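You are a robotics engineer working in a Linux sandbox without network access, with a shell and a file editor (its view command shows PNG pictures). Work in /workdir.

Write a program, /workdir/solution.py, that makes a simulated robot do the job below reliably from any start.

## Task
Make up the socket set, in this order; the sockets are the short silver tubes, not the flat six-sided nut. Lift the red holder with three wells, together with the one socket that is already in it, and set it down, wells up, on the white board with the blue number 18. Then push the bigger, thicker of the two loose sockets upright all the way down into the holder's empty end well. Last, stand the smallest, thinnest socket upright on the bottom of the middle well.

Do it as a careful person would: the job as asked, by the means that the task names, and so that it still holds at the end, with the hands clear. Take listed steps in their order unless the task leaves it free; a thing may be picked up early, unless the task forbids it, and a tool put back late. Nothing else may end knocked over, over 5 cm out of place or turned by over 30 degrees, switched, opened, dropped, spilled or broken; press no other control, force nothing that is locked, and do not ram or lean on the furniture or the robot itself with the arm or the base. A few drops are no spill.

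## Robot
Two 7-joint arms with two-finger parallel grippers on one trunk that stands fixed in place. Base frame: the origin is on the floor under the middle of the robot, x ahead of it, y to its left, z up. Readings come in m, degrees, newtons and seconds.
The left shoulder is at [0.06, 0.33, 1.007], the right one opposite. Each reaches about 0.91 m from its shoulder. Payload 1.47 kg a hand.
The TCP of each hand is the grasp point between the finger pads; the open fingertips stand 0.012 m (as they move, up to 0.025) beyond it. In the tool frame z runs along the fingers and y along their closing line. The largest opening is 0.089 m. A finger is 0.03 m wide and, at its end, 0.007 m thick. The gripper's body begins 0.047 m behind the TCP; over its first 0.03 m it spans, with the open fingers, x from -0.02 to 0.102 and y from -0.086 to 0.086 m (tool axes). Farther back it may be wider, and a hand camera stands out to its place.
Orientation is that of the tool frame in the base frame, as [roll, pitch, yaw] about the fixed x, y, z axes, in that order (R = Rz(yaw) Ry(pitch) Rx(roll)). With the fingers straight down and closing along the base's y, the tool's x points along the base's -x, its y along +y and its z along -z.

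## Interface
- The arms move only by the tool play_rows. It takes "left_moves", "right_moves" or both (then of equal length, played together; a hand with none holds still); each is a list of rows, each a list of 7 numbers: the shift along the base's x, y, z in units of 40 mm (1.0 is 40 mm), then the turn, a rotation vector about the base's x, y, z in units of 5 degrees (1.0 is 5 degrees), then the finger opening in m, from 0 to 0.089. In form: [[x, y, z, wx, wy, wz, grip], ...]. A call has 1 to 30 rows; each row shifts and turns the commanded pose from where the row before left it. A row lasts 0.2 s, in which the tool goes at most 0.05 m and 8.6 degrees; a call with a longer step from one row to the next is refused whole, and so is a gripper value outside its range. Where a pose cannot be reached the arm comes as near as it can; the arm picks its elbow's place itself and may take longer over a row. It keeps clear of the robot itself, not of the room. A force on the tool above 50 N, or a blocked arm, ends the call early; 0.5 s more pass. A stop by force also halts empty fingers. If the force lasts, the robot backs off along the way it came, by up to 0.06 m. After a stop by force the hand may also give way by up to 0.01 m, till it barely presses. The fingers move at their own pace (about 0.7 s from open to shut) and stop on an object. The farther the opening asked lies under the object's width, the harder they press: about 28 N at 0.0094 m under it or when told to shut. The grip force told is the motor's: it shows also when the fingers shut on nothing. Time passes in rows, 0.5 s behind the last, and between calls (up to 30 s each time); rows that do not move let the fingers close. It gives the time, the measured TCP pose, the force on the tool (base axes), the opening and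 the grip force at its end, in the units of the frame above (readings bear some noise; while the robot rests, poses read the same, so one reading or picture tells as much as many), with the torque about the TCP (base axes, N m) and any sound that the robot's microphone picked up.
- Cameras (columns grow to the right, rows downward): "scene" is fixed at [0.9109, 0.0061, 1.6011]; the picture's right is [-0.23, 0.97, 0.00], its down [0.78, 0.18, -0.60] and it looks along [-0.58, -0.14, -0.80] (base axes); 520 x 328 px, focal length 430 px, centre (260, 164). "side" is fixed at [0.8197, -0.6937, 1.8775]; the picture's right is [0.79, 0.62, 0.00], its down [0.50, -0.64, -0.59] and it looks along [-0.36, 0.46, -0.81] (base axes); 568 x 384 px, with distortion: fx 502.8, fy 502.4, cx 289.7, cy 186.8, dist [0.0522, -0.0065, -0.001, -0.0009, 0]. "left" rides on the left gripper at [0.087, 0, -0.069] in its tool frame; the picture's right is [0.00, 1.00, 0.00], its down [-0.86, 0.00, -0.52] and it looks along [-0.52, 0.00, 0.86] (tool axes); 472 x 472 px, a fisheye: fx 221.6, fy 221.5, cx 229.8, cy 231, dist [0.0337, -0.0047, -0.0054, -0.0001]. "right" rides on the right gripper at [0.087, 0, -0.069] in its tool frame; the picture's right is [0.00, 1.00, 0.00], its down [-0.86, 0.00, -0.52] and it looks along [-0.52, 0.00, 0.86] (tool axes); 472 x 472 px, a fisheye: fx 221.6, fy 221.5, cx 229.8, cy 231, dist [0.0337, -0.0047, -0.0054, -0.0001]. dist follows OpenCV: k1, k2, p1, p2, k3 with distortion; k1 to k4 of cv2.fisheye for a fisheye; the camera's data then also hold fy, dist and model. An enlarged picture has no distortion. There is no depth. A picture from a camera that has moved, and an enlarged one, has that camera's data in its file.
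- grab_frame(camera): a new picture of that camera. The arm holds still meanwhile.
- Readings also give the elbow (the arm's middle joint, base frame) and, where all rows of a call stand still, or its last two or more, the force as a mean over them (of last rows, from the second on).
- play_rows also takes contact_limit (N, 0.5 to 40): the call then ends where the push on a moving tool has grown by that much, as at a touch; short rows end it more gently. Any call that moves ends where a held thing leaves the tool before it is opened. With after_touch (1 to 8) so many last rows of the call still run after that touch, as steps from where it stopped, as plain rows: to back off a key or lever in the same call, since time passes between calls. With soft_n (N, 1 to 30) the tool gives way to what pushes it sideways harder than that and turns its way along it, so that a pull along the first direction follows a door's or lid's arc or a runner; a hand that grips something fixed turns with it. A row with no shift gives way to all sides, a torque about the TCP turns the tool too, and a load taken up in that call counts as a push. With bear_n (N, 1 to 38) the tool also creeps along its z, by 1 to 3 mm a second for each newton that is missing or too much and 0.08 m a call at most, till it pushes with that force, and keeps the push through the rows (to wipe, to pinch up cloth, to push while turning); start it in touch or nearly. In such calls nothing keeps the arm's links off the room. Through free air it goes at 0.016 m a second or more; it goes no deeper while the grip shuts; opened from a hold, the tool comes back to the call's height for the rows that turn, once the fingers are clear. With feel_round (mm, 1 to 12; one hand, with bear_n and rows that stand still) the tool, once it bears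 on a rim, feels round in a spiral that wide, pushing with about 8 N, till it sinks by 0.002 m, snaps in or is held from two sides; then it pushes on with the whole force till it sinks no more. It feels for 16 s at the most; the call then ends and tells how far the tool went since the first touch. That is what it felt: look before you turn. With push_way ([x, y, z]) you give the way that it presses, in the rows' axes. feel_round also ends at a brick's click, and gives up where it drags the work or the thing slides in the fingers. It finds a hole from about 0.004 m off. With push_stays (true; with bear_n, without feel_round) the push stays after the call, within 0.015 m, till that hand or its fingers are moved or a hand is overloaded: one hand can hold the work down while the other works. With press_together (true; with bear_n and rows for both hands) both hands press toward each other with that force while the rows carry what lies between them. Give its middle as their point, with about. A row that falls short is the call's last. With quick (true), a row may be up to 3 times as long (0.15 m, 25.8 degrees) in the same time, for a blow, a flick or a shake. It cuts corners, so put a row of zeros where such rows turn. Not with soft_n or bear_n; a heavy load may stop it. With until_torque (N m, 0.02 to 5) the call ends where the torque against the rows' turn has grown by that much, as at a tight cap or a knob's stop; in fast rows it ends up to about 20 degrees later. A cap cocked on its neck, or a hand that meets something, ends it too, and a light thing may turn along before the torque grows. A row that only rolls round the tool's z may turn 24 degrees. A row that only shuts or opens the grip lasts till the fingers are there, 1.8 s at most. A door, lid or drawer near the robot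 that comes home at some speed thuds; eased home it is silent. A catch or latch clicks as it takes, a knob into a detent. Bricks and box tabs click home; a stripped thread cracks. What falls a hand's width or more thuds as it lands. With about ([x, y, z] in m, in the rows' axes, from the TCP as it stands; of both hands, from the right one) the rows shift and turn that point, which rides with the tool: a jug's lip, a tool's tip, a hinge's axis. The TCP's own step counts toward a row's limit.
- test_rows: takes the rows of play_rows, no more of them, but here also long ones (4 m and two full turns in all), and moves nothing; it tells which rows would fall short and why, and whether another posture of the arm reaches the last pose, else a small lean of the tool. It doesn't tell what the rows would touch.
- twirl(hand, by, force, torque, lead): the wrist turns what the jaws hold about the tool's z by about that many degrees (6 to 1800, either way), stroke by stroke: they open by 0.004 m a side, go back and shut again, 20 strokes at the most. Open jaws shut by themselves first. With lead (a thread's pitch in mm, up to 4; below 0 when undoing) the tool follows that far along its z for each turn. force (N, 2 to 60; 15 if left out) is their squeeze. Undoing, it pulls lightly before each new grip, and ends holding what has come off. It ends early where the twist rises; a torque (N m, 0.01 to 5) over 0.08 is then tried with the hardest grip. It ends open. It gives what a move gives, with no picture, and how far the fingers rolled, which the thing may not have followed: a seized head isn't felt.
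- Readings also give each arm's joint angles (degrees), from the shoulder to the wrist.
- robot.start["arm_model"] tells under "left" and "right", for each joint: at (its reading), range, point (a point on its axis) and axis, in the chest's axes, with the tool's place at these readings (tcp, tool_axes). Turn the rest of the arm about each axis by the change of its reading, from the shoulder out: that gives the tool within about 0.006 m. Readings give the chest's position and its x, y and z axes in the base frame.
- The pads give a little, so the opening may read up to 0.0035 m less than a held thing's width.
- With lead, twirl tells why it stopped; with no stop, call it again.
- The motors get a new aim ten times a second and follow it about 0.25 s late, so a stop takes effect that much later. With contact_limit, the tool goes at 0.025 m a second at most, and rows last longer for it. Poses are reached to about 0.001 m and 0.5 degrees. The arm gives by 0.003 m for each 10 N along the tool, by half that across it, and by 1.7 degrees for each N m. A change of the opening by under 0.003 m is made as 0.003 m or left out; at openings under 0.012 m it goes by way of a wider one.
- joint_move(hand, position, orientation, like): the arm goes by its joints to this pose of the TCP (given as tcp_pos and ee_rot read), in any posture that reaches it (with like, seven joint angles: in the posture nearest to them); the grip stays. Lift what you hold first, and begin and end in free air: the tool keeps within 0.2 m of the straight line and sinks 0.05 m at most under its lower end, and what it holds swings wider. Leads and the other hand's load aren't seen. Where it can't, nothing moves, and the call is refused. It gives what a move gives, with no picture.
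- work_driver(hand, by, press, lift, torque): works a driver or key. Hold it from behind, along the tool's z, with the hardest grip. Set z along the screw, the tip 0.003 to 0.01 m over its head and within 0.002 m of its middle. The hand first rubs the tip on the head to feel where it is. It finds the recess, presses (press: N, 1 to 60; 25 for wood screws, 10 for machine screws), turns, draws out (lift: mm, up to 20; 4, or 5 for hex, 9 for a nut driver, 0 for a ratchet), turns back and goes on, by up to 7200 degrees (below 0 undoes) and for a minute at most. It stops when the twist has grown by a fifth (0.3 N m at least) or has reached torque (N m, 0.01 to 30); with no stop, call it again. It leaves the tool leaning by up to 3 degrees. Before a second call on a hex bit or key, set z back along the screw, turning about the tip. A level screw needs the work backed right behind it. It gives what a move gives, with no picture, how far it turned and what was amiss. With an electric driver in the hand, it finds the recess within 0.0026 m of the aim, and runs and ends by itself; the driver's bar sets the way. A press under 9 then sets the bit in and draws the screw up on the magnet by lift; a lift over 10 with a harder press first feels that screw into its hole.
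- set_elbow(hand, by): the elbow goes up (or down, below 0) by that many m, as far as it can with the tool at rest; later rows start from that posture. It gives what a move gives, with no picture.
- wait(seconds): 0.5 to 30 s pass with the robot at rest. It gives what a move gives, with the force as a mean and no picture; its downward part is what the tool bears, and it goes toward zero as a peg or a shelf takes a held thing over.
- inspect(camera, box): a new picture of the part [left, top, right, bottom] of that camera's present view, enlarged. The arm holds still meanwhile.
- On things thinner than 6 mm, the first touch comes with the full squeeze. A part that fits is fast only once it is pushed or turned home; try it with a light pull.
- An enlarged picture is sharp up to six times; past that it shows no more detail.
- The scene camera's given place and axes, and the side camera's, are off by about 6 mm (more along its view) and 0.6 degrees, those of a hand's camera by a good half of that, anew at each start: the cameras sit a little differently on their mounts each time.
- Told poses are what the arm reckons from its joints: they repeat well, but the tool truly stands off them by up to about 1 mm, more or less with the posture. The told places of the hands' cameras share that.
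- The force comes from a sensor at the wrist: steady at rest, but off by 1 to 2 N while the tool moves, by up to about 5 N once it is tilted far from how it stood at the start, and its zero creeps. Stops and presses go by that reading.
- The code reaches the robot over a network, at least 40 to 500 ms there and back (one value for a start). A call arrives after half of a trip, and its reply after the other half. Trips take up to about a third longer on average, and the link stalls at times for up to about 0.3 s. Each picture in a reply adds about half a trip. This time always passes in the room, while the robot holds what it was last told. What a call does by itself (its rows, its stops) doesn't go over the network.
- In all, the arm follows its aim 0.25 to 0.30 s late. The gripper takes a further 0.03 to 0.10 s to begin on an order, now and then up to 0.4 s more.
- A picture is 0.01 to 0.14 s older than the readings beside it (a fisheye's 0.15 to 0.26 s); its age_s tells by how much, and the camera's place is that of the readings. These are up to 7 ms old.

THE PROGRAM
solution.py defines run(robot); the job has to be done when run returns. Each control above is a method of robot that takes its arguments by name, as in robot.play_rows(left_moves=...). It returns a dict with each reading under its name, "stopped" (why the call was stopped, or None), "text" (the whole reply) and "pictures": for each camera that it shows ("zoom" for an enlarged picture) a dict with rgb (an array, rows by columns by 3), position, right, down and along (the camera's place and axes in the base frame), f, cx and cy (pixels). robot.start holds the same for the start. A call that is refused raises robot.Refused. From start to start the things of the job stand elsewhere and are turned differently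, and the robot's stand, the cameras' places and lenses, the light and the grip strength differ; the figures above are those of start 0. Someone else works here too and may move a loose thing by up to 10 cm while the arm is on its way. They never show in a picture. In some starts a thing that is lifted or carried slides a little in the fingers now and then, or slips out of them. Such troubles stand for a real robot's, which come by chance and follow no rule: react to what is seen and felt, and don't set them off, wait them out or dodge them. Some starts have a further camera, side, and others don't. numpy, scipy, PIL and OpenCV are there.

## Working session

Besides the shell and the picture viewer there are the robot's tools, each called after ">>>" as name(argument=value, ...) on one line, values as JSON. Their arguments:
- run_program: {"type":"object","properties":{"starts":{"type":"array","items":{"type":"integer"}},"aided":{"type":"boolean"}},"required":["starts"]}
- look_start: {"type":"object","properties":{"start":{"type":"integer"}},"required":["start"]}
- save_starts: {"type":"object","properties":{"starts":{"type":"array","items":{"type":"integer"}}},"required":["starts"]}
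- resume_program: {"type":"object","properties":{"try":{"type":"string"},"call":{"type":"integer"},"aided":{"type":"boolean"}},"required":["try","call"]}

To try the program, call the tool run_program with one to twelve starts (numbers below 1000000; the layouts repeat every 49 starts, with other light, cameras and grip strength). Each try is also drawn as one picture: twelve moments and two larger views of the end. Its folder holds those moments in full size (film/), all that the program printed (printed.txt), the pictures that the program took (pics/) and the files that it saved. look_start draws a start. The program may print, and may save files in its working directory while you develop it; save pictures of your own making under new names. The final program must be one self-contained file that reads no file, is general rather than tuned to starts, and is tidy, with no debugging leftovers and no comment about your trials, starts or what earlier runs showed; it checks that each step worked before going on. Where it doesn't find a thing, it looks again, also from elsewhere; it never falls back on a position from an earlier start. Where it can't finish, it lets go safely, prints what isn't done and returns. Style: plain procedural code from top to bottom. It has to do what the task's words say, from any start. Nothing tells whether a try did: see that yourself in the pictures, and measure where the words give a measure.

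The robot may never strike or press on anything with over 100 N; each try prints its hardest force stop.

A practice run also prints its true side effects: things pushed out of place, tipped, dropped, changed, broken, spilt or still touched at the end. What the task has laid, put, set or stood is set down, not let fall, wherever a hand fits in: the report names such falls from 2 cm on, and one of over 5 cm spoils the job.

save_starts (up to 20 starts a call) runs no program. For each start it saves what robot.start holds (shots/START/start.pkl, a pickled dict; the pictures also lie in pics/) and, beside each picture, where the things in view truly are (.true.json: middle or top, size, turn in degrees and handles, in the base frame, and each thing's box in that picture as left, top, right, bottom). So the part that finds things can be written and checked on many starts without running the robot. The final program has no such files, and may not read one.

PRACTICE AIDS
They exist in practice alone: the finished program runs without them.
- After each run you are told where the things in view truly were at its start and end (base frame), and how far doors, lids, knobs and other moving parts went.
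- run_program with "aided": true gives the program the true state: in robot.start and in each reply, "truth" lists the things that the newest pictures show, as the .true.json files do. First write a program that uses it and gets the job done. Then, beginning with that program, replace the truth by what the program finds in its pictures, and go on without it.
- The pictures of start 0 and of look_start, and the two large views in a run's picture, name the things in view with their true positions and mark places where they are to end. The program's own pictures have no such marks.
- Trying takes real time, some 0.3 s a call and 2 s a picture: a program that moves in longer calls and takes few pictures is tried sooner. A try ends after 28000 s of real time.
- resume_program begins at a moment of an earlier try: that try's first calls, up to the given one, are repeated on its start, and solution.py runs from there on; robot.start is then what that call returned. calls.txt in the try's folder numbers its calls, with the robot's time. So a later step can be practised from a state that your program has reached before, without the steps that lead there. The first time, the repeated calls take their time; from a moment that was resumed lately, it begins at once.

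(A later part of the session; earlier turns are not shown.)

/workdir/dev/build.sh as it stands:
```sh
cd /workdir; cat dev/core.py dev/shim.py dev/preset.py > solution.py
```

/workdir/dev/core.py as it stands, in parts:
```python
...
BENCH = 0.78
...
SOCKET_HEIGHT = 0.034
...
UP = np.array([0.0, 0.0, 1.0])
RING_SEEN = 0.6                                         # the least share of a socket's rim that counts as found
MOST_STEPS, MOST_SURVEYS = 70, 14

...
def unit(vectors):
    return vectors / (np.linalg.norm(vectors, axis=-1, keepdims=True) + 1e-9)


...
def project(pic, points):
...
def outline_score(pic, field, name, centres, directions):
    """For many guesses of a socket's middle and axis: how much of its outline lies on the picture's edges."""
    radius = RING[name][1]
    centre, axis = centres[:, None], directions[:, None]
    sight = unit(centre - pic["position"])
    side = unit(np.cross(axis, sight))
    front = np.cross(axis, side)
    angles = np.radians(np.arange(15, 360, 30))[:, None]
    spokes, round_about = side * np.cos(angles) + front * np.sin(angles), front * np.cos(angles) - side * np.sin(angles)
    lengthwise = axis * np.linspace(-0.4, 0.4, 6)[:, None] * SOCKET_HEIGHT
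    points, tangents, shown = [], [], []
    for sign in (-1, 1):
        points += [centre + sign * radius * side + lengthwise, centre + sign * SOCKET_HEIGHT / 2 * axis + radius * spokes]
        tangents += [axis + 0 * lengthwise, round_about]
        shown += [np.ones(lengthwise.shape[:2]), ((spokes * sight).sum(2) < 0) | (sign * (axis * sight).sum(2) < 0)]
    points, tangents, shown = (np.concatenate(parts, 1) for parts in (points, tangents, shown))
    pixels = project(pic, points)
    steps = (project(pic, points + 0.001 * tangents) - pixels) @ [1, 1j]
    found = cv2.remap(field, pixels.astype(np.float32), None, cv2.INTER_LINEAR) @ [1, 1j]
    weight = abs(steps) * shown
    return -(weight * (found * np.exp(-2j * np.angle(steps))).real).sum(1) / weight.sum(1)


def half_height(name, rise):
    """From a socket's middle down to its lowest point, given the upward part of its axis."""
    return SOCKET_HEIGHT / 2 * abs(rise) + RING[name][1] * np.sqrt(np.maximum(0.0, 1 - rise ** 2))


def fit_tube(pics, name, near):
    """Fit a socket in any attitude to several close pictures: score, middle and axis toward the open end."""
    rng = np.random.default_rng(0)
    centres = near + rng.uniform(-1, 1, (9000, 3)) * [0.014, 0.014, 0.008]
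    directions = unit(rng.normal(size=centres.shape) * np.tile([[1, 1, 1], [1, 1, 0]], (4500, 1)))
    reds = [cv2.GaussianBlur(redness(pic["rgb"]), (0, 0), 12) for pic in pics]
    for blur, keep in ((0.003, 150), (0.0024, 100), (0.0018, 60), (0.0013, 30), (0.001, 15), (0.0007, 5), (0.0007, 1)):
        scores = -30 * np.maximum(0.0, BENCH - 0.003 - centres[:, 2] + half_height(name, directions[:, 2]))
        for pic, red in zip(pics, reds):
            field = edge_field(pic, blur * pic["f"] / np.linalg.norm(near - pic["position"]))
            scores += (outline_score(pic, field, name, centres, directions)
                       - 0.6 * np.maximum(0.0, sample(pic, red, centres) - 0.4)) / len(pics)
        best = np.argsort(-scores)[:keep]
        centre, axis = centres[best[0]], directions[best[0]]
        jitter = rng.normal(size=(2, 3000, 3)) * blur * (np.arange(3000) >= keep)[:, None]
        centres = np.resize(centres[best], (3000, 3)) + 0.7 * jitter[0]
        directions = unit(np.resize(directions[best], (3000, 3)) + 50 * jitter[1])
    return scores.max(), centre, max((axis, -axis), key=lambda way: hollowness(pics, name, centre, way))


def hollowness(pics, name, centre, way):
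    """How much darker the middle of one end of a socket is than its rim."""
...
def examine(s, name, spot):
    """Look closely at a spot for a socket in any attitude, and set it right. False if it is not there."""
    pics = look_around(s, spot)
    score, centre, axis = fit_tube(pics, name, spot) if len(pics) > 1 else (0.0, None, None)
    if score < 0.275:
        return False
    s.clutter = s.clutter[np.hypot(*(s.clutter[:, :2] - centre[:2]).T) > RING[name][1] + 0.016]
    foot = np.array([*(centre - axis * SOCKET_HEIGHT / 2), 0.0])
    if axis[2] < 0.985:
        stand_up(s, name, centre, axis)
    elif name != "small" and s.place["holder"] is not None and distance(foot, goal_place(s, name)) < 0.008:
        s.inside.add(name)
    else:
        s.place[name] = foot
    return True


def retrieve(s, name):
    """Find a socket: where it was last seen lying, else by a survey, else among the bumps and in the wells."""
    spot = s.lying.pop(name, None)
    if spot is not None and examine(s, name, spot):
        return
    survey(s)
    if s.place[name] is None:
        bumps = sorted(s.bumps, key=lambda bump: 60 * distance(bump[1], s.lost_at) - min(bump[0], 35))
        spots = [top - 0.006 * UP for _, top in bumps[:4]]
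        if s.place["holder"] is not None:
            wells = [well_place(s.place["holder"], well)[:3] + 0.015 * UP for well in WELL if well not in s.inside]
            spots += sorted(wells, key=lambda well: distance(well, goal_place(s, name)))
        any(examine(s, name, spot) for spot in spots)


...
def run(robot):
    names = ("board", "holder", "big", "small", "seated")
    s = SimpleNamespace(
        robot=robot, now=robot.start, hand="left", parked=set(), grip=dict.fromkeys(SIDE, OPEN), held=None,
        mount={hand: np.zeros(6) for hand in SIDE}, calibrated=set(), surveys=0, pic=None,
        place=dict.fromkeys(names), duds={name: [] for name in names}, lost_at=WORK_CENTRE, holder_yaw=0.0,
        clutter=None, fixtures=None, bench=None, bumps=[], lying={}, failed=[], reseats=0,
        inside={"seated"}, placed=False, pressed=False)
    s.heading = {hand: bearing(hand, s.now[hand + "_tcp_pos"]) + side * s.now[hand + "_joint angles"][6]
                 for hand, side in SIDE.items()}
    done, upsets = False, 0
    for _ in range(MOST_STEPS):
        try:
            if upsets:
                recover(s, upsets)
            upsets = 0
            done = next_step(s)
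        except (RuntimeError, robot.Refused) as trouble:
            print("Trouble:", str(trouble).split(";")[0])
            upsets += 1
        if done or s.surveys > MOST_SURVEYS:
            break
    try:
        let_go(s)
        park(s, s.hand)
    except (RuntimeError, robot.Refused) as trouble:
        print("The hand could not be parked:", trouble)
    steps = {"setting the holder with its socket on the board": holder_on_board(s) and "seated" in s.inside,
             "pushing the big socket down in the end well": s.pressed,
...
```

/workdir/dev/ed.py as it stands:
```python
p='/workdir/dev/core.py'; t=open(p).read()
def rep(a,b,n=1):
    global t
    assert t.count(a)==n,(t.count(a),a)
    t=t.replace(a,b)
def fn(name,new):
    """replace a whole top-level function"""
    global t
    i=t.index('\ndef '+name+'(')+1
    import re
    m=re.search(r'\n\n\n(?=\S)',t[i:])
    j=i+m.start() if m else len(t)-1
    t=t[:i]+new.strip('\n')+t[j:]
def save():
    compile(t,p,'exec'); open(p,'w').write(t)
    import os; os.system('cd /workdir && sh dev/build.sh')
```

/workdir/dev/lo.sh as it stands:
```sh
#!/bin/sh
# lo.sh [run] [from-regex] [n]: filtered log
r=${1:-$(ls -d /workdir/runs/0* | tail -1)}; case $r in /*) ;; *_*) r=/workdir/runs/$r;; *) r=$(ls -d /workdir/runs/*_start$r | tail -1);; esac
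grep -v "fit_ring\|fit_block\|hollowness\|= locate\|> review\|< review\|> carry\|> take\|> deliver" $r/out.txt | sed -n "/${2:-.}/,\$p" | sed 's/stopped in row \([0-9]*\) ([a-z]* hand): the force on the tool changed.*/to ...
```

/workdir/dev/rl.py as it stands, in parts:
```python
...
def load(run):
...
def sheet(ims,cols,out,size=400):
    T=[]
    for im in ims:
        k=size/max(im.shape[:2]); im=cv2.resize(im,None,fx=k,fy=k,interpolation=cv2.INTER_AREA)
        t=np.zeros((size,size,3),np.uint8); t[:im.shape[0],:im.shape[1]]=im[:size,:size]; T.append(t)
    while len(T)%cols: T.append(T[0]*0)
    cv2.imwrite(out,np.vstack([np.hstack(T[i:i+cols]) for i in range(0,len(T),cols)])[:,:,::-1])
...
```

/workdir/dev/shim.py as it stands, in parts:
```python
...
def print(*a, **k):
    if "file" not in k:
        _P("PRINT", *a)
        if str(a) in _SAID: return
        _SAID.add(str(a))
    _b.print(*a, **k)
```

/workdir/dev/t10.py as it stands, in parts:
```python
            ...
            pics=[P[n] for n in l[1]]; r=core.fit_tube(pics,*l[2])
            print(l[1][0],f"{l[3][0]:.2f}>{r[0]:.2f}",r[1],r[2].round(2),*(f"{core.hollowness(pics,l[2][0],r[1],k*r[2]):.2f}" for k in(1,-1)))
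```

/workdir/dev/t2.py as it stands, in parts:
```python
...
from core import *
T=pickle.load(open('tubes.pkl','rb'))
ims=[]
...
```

View /workdir/dev/m1.png

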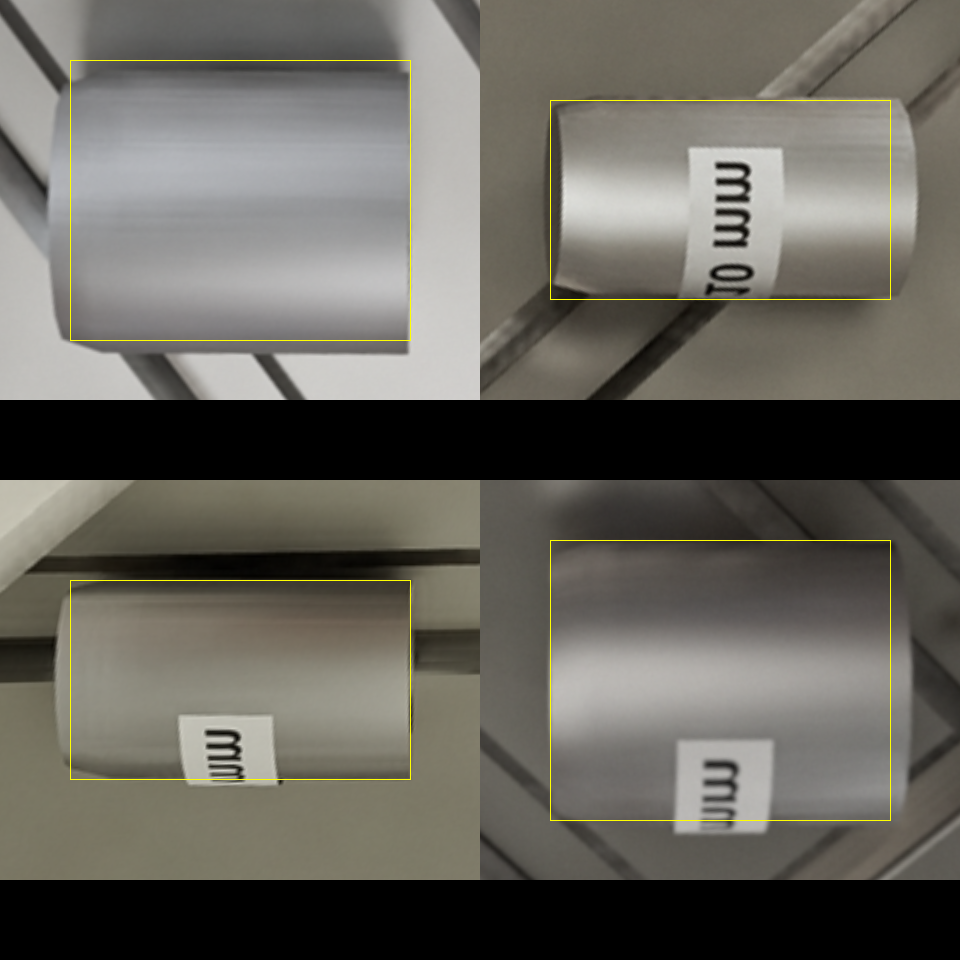

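```bash
cd /workdir/dev; cat > t3.py <<'E'
import pickle,sys,inspect,core
from core import *
T=pickle.load(open('tubes.pkl','rb'))
src=inspect.getsource(core.outline_score).replace("SOCKET_HEIGHT / 2 * axis + radius * spokes","SOCKET_HEIGHT / 2 * axis + radius * (K if sign < 0 else 1) * spokes").replace("np.linspace(-0.4, 0.4, 6)","np.linspace(-0.33, 0.43, 6)")
exec(src,vars(core))
idx=[0,4,12,29,30,32,37,39,52,55,57,58,59,60,61,62,69,76, 2,3,9,20,23,14,8,63,64,65]
print('      ',' '.join(f'{i:4d}' for i in idx)); print('old   ',' '.join(f"{T[i]['res'][0]:.2f}" for i in idx))
for K in (.92,.87,.82):
    core.K=K; R=[core.fit_tube(T[i]['pics'],T[i]['name'],T[i]['near']) for i in idx]
    print(K,' ',' '.join(f"{r[0]:.2f}" for r in R),flush=True); print('      ',' '.join(f"{r[2]@T[i]['res'][2]:4.1f}" for r,i in zip(R,idx)))
    print([ (r[1].round(3).tolist(),r[2].round(2).tolist()) for r,i in zip(R,idx) if i in (62,69,76)])
E
time python t3.py
```

```text
          0    4   12   29   30   32   37   39   52   55   57   58   59   60   61   62   69   76    2    3    9   20   23   14    8   63   64   65
old    0.35 0.35 0.34 0.30 0.30 0.32 0.30 0.28 0.30 0.29 0.35 0.30 0.40 0.43 0.34 0.18 0.23 0.20 0.26 0.22 0.22 0.27 0.27 0.21 0.28 0.11 0.14 0.13
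0.92   0.41 0.15 0.40 0.30 0.32 0.35 0.39 0.29 0.34 0.33 0.37 0.32 0.44 0.44 0.37 0.27 0.29 0.31 0.25 0.18 0.17 0.26 0.21 0.25 0.19 0.11 0.16 0.14
        1.0  0.1  1.0  1.0  1.0  1.0  1.0  1.0  1.0  1.0  1.0  1.0  1.0  1.0  1.0  0.8  1.0  0.9 -1.0  0.5 -0.9  1.0 -0.9  0.2 -0.0  0.0  1.0 -1.0
[([0.414, 0.008, 0.796], [-0.01, 0.02, -1.0]), ([0.414, 0.008, 0.795], [-0.02, 0.01, -1.0]), ([0.414, 0.008, 0.796], [-0.0, 0.01, -1.0])]
0.87   0.43 0.15 0.40 0.30 0.32 0.36 0.38 0.29 0.34 0.34 0.35 0.31 0.43 0.44 0.34 0.27 0.29 0.30 0.26 0.18 0.17 0.26 0.20 0.26 0.19 0.12 0.14 0.14
        1.0  0.0  1.0  1.0  1.0  1.0  1.0 -1.0  1.0  1.0  1.0  1.0  1.0  1.0  1.0  0.8  1.0  0.9 -1.0  0.5 -0.9  1.0 -0.9  0.2 -0.0 -0.5 -0.9 -1.0
[([0.414, 0.008, 0.796], [0.02, -0.02, -1.0]), ([0.414, 0.008, 0.796], [-0.01, -0.01, -1.0]), ([0.414, 0.008, 0.797], [-0.01, -0.0, -1.0])]
0.82   0.41 0.12 0.37 0.31 0.31 0.33 0.38 0.28 0.34 0.32 0.35 0.30 0.42 0.42 0.33 0.22 0.23 0.22 0.26 0.20 0.17 0.26 0.20 0.26 0.19 0.13 0.16 0.13
        1.0 -0.9  1.0  1.0  1.0  1.0  1.0  1.0  1.0  1.0  1.0  1.0  1.0  1.0  1.0  0.8  1.0  0.8 -1.0  0.1 -0.9  1.0 -0.9  0.2 -0.0 -0.5  1.0 -1.0
[([0.414, 0.008, 0.796], [0.01, -0.04, -1.0]), ([0.414, 0.008, 0.796], [0.02, -0.04, -1.0]), ([0.414, 0.008, 0.797], [0.02, -0.02, -1.0])]
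real	1m35.676s
user	1m34.785s
sys	0m2.527s
```

```bash
cd /workdir/dev; cat > e1.py <<'E'
from ed import *
rep("""    lengthwise = axis * np.linspace(-0.4, 0.4, 6)[:, None] * SOCKET_HEIGHT
    points, tangents, shown = [], [], []
    for sign in (-1, 1):
        points += [centre + sign * radius * side + lengthwise, centre + sign * SOCKET_HEIGHT / 2 * axis + radius * spokes]
""","""    lengthwise = axis * np.linspace(-0.33, 0.43, 6)[:, None] * SOCKET_HEIGHT
    points, tangents, shown = [], [], []
    for sign, taper in ((-1, 0.9), (1, 1.0)):           # the closed end is narrower
        points += [centre + sign * radius * side + lengthwise,
                   centre + sign * SOCKET_HEIGHT / 2 * axis + taper * radius * spokes]
""")
rep("""        directions = unit(np.resize(directions[best], (3000, 3)) + 50 * jitter[1])
""","""        directions = unit(np.resize(directions[best], (3000, 3)) + 50 * jitter[1])
        directions[2000:] *= -1
""")
rep("""    if score < 0.275:
        return False
""","""    if score < 0.275 - 0.02 * s.misses:
        return False
    s.misses = 0
""")
rep("""        any(examine(s, name, spot) for spot in spots)
""","""        if not any(examine(s, name, spot) for spot in spots):
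            s.misses += 1
""")
rep("failed=[], reseats=0,","failed=[], reseats=0, misses=0,")
rep("if done or s.surveys > MOST_SURVEYS:","if done or s.surveys > MOST_SURVEYS or s.misses > MOST_MISSES:")
rep("MOST_STEPS, MOST_SURVEYS = 70, 14","MOST_STEPS, MOST_SURVEYS, MOST_MISSES = 70, 14, 3")
save()
E
python e1.py; cat > t3.py <<'E'
import pickle,sys,inspect,core
from core import *
T=pickle.load(open('tubes.pkl','rb'))
idx=[0,4,12,29,30,32,37,39,52,55,57,58,59,60,61,62,69,76, 2,3,9,20,23,14,8,63,64,65]
print(' '.join(f'{i:4d}' for i in idx))
R=[core.fit_tube(T[i]['pics'],T[i]['name'],T[i]['near']) for i in idx]
print(' '.join(f"{r[0]:.2f}" for r in R),flush=True); print(' '.join(f"{r[2]@T[i]['res'][2]:4.1f}" for r,i in zip(R,idx)))
print(T[4]['near'],T[4]['res'][1])
E
python t3.py; grep -n "" ../runs/023_start1/calls.txt | sed -n '168,174p' | cut -c1-120
```

```text
   0    4   12   29   30   32   37   39   52   55   57   58   59   60   61   62   69   76    2    3    9   20   23   14    8   63   64   65
0.43 0.13 0.40 0.30 0.32 0.36 0.37 0.29 0.33 0.33 0.35 0.32 0.44 0.44 0.36 0.22 0.34 0.35 0.25 0.18 0.17 0.26 0.21 0.23 0.19 0.12 0.14 0.14
 1.0 -0.2  1.0  1.0  1.0  1.0  1.0  1.0  1.0  1.0  1.0  1.0  1.0  1.0  1.0  0.9  1.0  0.9 -1.0  0.5 -0.9  1.0 -0.9 -0.1 -0.0 -0.5 -0.9 -1.0
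[ 0.53277359 -0.19778633  0.81      ] [ 0.53006668 -0.20119776  0.79462853]
168:168 280.4 s play_rows
169:169 281.9 s play_rows
170:170 283.3 s play_rows
171:171 284.8 s play_rows
172:172 284.9 s inspect
173:173 285.1 s grab_frame
174:174 286.7 s play_rows
```

```bash
cd /workdir/dev; cat > e1.py <<'E'
from ed import *
rep("""    centres = near + rng.uniform(-1, 1, (9000, 3)) * [0.014, 0.014, 0.008]
    directions = unit(rng.normal(size=centres.shape) * np.tile([[1, 1, 1], [1, 1, 0]], (4500, 1)))
""","""    centres = near + rng.uniform([-0.014, -0.014, -0.016], [0.014, 0.014, 0.008], (15000, 3))
    directions = unit(rng.normal(size=centres.shape) * np.tile([[1, 1, 1], [1, 1, 0], [1, 1, 3]], (5000, 1)))
    centres[:, 2] = np.maximum(centres[:, 2], BENCH + half_height(name, directions[:, 2]))
""")
save()
E
python e1.py; python t3.py; cat > preset.py <<'E'
LOAD=("023_start1",100)
E
cd ..; sh dev/build.sh; grep STEP runs/023_start1/out.txt | head -6; sed -n '171,173p' runs/023_start1/calls.txt; head -3 runs/023_start1/calls.txt;  sed -n '69,74p' runs/023_start1/calls.txt
```

```text
   0    4   12   29   30   32   37   39   52   55   57   58   59   60   61   62   69   76    2    3    9   20   23   14    8   63   64   65
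0.43 0.14 0.40 0.30 0.30 0.36 0.39 0.28 0.33 0.33 0.36 0.32 0.43 0.44 0.36 0.31 0.34 0.35 0.26 0.18 0.17 0.26 0.21 0.21 0.19 0.12 0.15 0.14
 1.0  0.1  1.0  1.0  1.0  1.0  1.0 -1.0  1.0  1.0  1.0  1.0  1.0  1.0  1.0  0.8  1.0  0.9 -1.0  0.5 -0.9  1.0 -0.9 -0.1 -0.0 -0.5  1.0 -1.0
[ 0.53277359 -0.19778633  0.81      ] [ 0.53006668 -0.20119776  0.79462853]
   0.0  STEP after call 0 ['seated']
 166.6  STEP after call 21 ['seated']
 233.0  STEP after call 73 ['seated']
 253.6  STEP after call 78 []
 284.8  STEP after call 100 []
 492.9  STEP after call 213 []
171 284.8 s play_rows
172 284.9 s inspect
173 285.1 s grab_frame
1 4.6 s play_rows
2 9.3 s play_rows
3 12.8 s play_rows
69 126.5 s play_rows
70 126.7 s inspect
71 126.8 s grab_frame
72 127.0 s grab_frame
73 127.1 s grab_frame
74 128.4 s test_rows
```

```bash
cd /workdir/dev; cat > t2.py <<'E'
import pickle,rl,cv2
from core import *
T=pickle.load(open('tubes.pkl','rb'))
ims=[]
for i in (4,2,39):
    o=T[i]; _,c,a=o['res']
    for p in o['pics']:
        im=p['rgb'].copy(); 
        for q,col in ((c+a*.017,(0,255,0)),(c-a*.017,(0,0,255))): cv2.circle(im,tuple(int(v) for v in project(p,q)),6,col,-1)
        ims.append(im)
rl.sheet(ims,5,'m1.png',260)
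E
python t2.py
```

```text
(no output)
```

View /workdir/dev/m1.png

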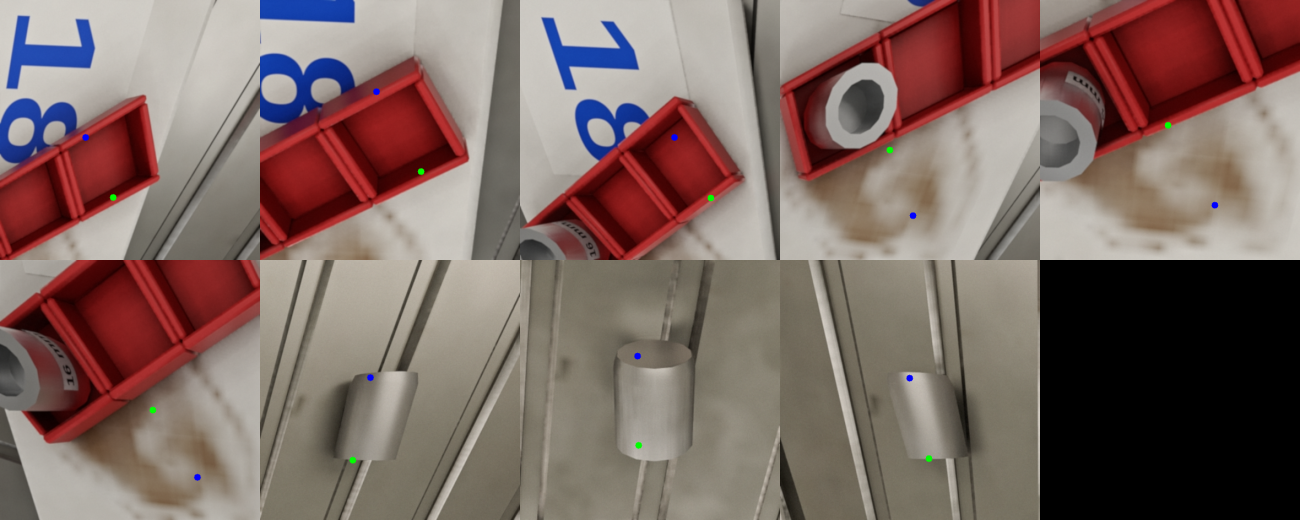

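```bash
cd /workdir/dev; cat > t2.py <<'E'
import pickle,rl,cv2,core
from core import *
T=pickle.load(open('tubes.pkl','rb'))
ims=[]
for i in (39,37):
    o=T[i]; sc,c,a=fit_tube(o['pics'],o['name'],o['near']); print(sc,c,a,o['near'],[hollowness(o['pics'],o['name'],c,w) for w in (a,-a)])
    f=unit(np.cross(a,UP)); sp=Rotation.from_rotvec(np.outer(np.arange(0,360,10),a),degrees=True).apply(f)
    for p in o['pics']:
        im=p['rgb'].copy(); 
        for q,col in ((c+a*.017+sp*.014,(0,255,0)),(c-a*.017+sp*.0126,(0,0,255))):
            for uv in project(p,q): cv2.circle(im,tuple(int(v) for v in uv),2,col,-1)
        ims.append(im)
rl.sheet(ims,3,'m1.png',400)
E
python t2.py; grep -n "truth ('socket', 0.026)\|fit_tube\|mount" ../runs/018_start10/out.txt | cut -c1-170 | head -40
```

```text
0.28421382901675063 [ 0.55837447 -0.25441982  0.79328059] [ 0.98633395  0.15096792 -0.065985  ] [ 0.56  -0.26   0.794] [np.float64(0.10359313393221166), np.float64(0.09999999999999999)]
0.38896635697395493 [ 0.56039123 -0.23924618  0.79346493] [-0.98172032 -0.18705513  0.03515108] [ 0.56  -0.24   0.794] [np.float64(0.09999999999999999), np.float64(0.06964603678401193)]
5:  24.9      truth ('socket', 0.026) ([0.674, -0.03, 0.797], -45.0, 0)
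14:  73.7   mount [0.6392 -1.1272 -1.6 0.0049 -0.0472 0.0105]
21: 138.3   mount [-1.8 -2.3 4.3 0.0009 0.0022 -0.1078]
47: 297.6    = fit_tube((pic132, pic134, pic136), seated, [0.4994 0.1695 0.8125]) -> (0.442, [0.4975 0.1688 0.8001], [0.0172 0.0175 0.9997]) [1.0s]
76: 349.1      truth ('socket', 0.026) ([0.658, -0.111, 0.797], -46.0, 0)
100: 487.0       truth ('socket', 0.026) ([0.588, -0.072, 0.805], 1.0, 90)
109: 578.6    = fit_tube((pic280, pic282, pic284, pic286), big, [0.5841 -0.0680 0.8090]) -> (0.3686, [0.5888 -0.0715 0.8044], [-0.0299 0.9994 0.0200]) [1.2s]
124: 627.4       truth ('socket', 0.026) ([0.543, -0.227, 0.793], -71.0, 90)
133: 717.8    = fit_tube((pic351, pic353, pic355), big, [0.5405 -0.2284 0.7950]) -> (0.3874, [0.5433 -0.2265 0.7928], [-0.9448 -0.3273 -0.0137]) 
158: 777.3       truth ('socket', 0.026) ([0.527, -0.226, 0.793], -57.0, 90)
167: 864.3    = fit_tube((pic428, pic430, pic432), big, [0.5247 -0.2253 0.7950]) -> (0.3618, [0.5266 -0.2262 0.7923], [-0.8318 -0.5545 0.0269]) 
183: 899.0        truth ('socket', 0.026) ([0.561, -0.239, 0.793], -80.0, 90)
187: 904.5    = fit_tube((pic449, pic451, pic453), big, [0.5600 -0.2400 0.7940]) -> (0.3016, [0.5590 -0.2344 0.7933], [-0.9860 -0.1518 0.0689]) 
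218: 974.5       truth ('socket', 0.026) ([0.539, -0.22, 0.793], -51.0, 90)
227:1062.9    = fit_tube((pic532, pic534, pic536), big, [0.5359 -0.2198 0.7950]) -> (0.3614, [0.5386 -0.2200 0.7927], [-0.7701 -0.6377 0.0160]) 
243:1097.6        truth ('socket', 0.026) ([0.56, -0.26, 0.793], -82.0, 90)
247:1103.1    = fit_tube((pic553, pic555, pic557), big, [0.5600 -0.2600 0.7940]) -> (0.2796, [0.5584 -0.2548 0.7923], [-0.9870 -0.1451 0.0689]) 
262:1143.3      truth ('socket', 0.026) ([0.561, -0.259, 0.797], -81.0, 0)
269:1163.0      truth ('socket', 0.026) ([0.524, -0.124, 0.844], 51.0, 0)
282:1179.8       truth ('socket', 0.026) ([0.524, -0.124, 0.813], 51.0, 0)
296:1207.5      truth ('socket', 0.026) ([0.525, -0.124, 0.812], 51.0, 0)
```

View /workdir/dev/m1.png

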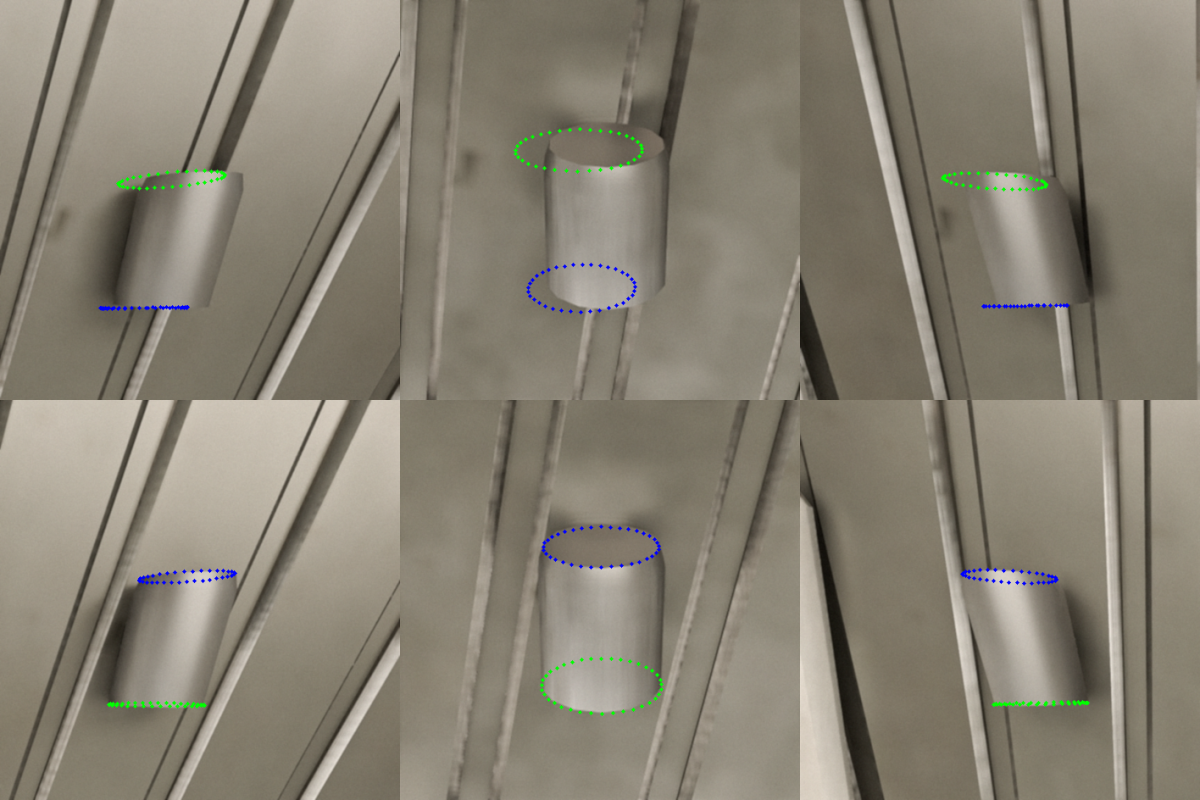

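```bash
cd /workdir/dev; cat > t3.py <<'E'
import pickle,sys,inspect,core,time
from core import *
T=pickle.load(open('tubes.pkl','rb'))
idx=[0,12,29,30,31,32,35,37,39,40,41,46,52,55,57,58,62,69,76, 2,20,14]
base=inspect.getsource(core.fit_tube)
V={'base':base,
 'mix':base.replace("+ 0.7 * jitter[0]","+ jitter[0] * np.resize([0.7, 0.7, 2.5], (3000, 1))"),
 'fine':base.replace("((0.003, 150), (0.0024, 100), (0.0018, 60), (0.0013, 30), (0.001, 15), (0.0007, 5), (0.0007, 1))","((0.0024, 300), (0.0018, 200), (0.0013, 120), (0.001, 80), (0.001, 50), (0.0007, 25), (0.0007, 10), (0.0007, 1))").replace("+ 0.7 * jitter[0]","+ jitter[0] * np.resize([0.7, 0.7, 2.5], (3000, 1))"),
}
print('    ',' '.join(f'{i:4d}' for i in idx))
for k,src in V.items():
    exec(src,vars(core)); t=time.time()
    R=[core.fit_tube(T[i]['pics'],T[i]['name'],T[i]['near']) for i in idx]
    print(f'{k:4s}',' '.join(f"{r[0]:.2f}" for r in R),round((time.time()-t)/len(idx),1),flush=True); print('    ',' '.join(f"{r[2]@T[i]['res'][2]:4.1f}" for r,i in zip(R,idx)))
E
python t3.py
```

```text
        0   12   29   30   31   32   35   37   39   40   41   46   52   55   57   58   62   69   76    2   20   14
base 0.43 0.40 0.30 0.30 0.35 0.36 0.45 0.39 0.28 0.39 0.36 0.36 0.33 0.33 0.36 0.32 0.31 0.34 0.35 0.26 0.26 0.21 1.2
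      1.0  1.0  1.0  1.0  1.0  1.0  1.0  1.0 -1.0  1.0  1.0  1.0  1.0  1.0  1.0  1.0  0.8  1.0  0.9 -1.0  1.0 -0.1
mix  0.42 0.40 0.29 0.31 0.37 0.35 0.44 0.39 0.29 0.37 0.35 0.36 0.33 0.34 0.35 0.32 0.32 0.33 0.35 0.26 0.26 0.26 1.2
      1.0  1.0  1.0  1.0  1.0  1.0  1.0  1.0  1.0  1.0  1.0  1.0  1.0  1.0  1.0  1.0  0.8  1.0  0.9 -1.0  1.0  0.2
fine 0.43 0.40 0.30 0.31 0.35 0.35 0.45 0.39 0.32 0.38 0.37 0.36 0.33 0.34 0.35 0.32 0.31 0.33 0.35 0.26 0.26 0.25 1.3
      1.0  1.0  1.0  1.0  1.0  1.0  1.0  1.0  1.0  1.0  1.0  1.0  1.0  1.0  1.0  1.0  0.8  1.0  0.9 -1.0  1.0 -0.1
```

```bash
cd /workdir/dev; cat > e1.py <<'E'
from ed import *
rep("for blur, keep in ((0.003, 150), (0.0024, 100), (0.0018, 60), (0.0013, 30), (0.001, 15), (0.0007, 5), (0.0007, 1)):",
    "for blur, keep in zip(np.array([2.4, 1.8, 1.3, 1, 1, 0.7, 0.7, 0.7]) / 1000, (300, 200, 120, 80, 50, 25, 10, 1)):")
rep("+ 0.7 * jitter[0]","+ jitter[0] * np.resize([0.7, 0.7, 2.5], (3000, 1))")
save()
E
python e1.py; cat preset.py
```

```text
LOAD=("023_start1",100)
```

>>> resume_program(try="023_start1", call=173, aided=true)

```text
start 1: the program ran to its end; ended at 971 s after 366 calls; force stops 0; side effects: none; picture: runs/024_start1/film.png
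truly, at the start (base frame, m): socket holder middle [0.462, 0.183, 0.788], turned 130.0 degrees; number board middle [0.45, -0.136, 0.786], turned 1.0 degrees; socket middle [0.435, 0.031, 0.797], turned -145.0 degrees; near socket well top [0.493, 0.209, 0.783], turned 130.0 degrees; socket middle [0.645, 0.126, 0.797], turned -80.0 degrees; middle socket well top [0.462, 0.183, 0.783], turned 130.0 degrees; socket middle [0.431, 0.157, 0.8], turned 130.0 degrees; nut middle [0.66, -0.08, 0.786], turned -90.0 degrees
truly, at the end (base frame, m): socket holder middle [0.448, -0.126, 0.8], turned 120.0 degrees; number board middle [0.45, -0.129, 0.786], turned 0.0 degrees; socket middle [0.482, -0.106, 0.812], turned 106.0 degrees; near socket well top [0.482, -0.106, 0.795], turned 120.0 degrees; socket middle [0.447, -0.127, 0.813], turned -29.0 degrees; middle socket well top [0.448, -0.126, 0.795], turned 120.0 degrees
truly, parts that move: crane pump lever turns from 0 (shut) to 40 (open) degrees: -0 at the start, -0 to -0 on the way, -0 at the end; battery tester contact arm turns from 0 (shut) to 100 (open) degrees: 100 at the start, 100 to 100 on the way, 100 at the end; battery tester test button slides from 0 (shut) to 5 (open) mm: -0 at the start, -0 to -0 on the way, -0 at the end
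The socket set is made up.
```

```bash
cd /workdir; : > dev/preset.py; sh dev/build.sh; cp dev/core.py dev/core_v5.py; sh dev/lo.sh 024_start1 . 60 | grep -v "look_around\|find_bumps\|places\|STEP" | sed '/fetch(big)/q'
```

```text
 0.0 > retrieve(seated)
 0.0 > survey()
 300.8 truth ('socket holder', 0.04) ([0.447, -0.127, 0.8], 120.0, 0)
 300.8 truth ('number board', 0.2) ([0.45, -0.128, 0.786], 0.0, 0)
 300.8 truth ('socket', 0.026) ([0.435, 0.031, 0.797], -145.0, 0)
 300.8 truth ('socket', 0.018) ([0.645, 0.126, 0.797], -80.0, 0)
 300.8 truth ('socket', 0.025) ([0.415, 0.008, 0.797], -90.0, 180)
 352.4 > examine(seated, [0.4120 0.0072 0.8090])
 388.5 = fit_tube(pics, seated, [0.4120 0.0072 0.8090]) -> (0.3296, [0.4139 0.0080 0.7960], [-0.0101 0.0015 -0.9999]) [1.4s]
 388.5 > stand_up(seated, [0.4139 0.0080 0.7960], [-0.0101 0.0015 -0.9999])
 400.0 = choose -> <seated left 37 50>-40 L> 
 412.0 #68 left 4 [0.3988, -0.0039, 0.8126] F [-0.2, 0.1, 0.5] w 0.0428 
 416.6 > rest()
 427.2 carry -> (-26.57, [0.4800 0.1200 0.7934 -26.6])
 427.2 > set_down(-26.57, [0.4800 0.1200 0.7934 -26.6])
 432.5 #77 left 4 [0.495, 0.1118, 0.8128] F [-0.6, 0.2, 1.0] w 0.0256 touch
 437.0 < examine -> True [2.0s]
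 437.0 > retrieve(seated)
 437.0 > examine(seated, [0.4800 0.1200 0.7934])
 441.2 truth ('socket', 0.025) ([0.482, 0.12, 0.793], -118.0, 90)
 447.2 unwound left [-93, 36, 114, 131, -35, 70, 13] [25, -14, 2, 109, 0, 84, 27]
 451.9 = fit_tube(pics, seated, [0.4800 0.1200 0.7934]) -> (0.2409, [0.4778 0.1139 0.7962], [-0.8469 0.5317 -0.0037]) [1.3s]
 451.9 < examine -> False [1.4s]
 451.9 > survey()
 508.0 > examine(seated, [0.4789 0.1184 0.7950])
 553.7 = fit_tube(pics, seated, [0.4789 0.1184 0.7950]) -> (0.2455, [0.4776 0.1152 0.7969], [-0.8785 0.4747 0.0540]) [1.3s]
 553.7 < examine -> False [1.5s]
 553.7 > examine(seated, [0.4181 -0.1033 0.7933])
 565.8 = fit_tube(pics, seated, [0.4181 -0.1033 0.7933]) -> (0.1107, [0.4283 -0.0923 0.7975], [0.8655 0.4997 0.0359]) [1.9s]
 565.8 < examine -> False [2.0s]
 565.8 > examine(seated, [0.4144 0.0312 0.8055])
 587.2 = fit_tube(pics, seated, [0.4144 0.0312 0.8055]) -> (0.184, [0.4298 0.0336 0.7984], [0.2969 -0.1645 0.9406]) [1.4s]
 587.2 < examine -> False [1.5s]
 587.2 > examine(seated, [0.6400 0.1130 0.8055])
 609.2 = fit_tube(pics, seated, [0.6400 0.1130 0.8055]) -> (0.1406, [0.6153 0.1103 0.8015], [-0.9998 -0.0037 0.0183]) [1.7s]
 609.2 < examine -> False [1.8s]
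 609.2 > examine(seated, [0.4128 -0.1462 0.8100])
 621.8 = fit_tube(pics, seated, [0.4128 -0.1462 0.8100]) -> (0.1359, [0.3865 -0.1608 0.7979], [0.5076 -0.8611 -0.0296]) [1.9s]
 621.8 < examine -> False [2.0s]
 621.8 > examine(seated, [0.4474 -0.1261 0.8100])
```

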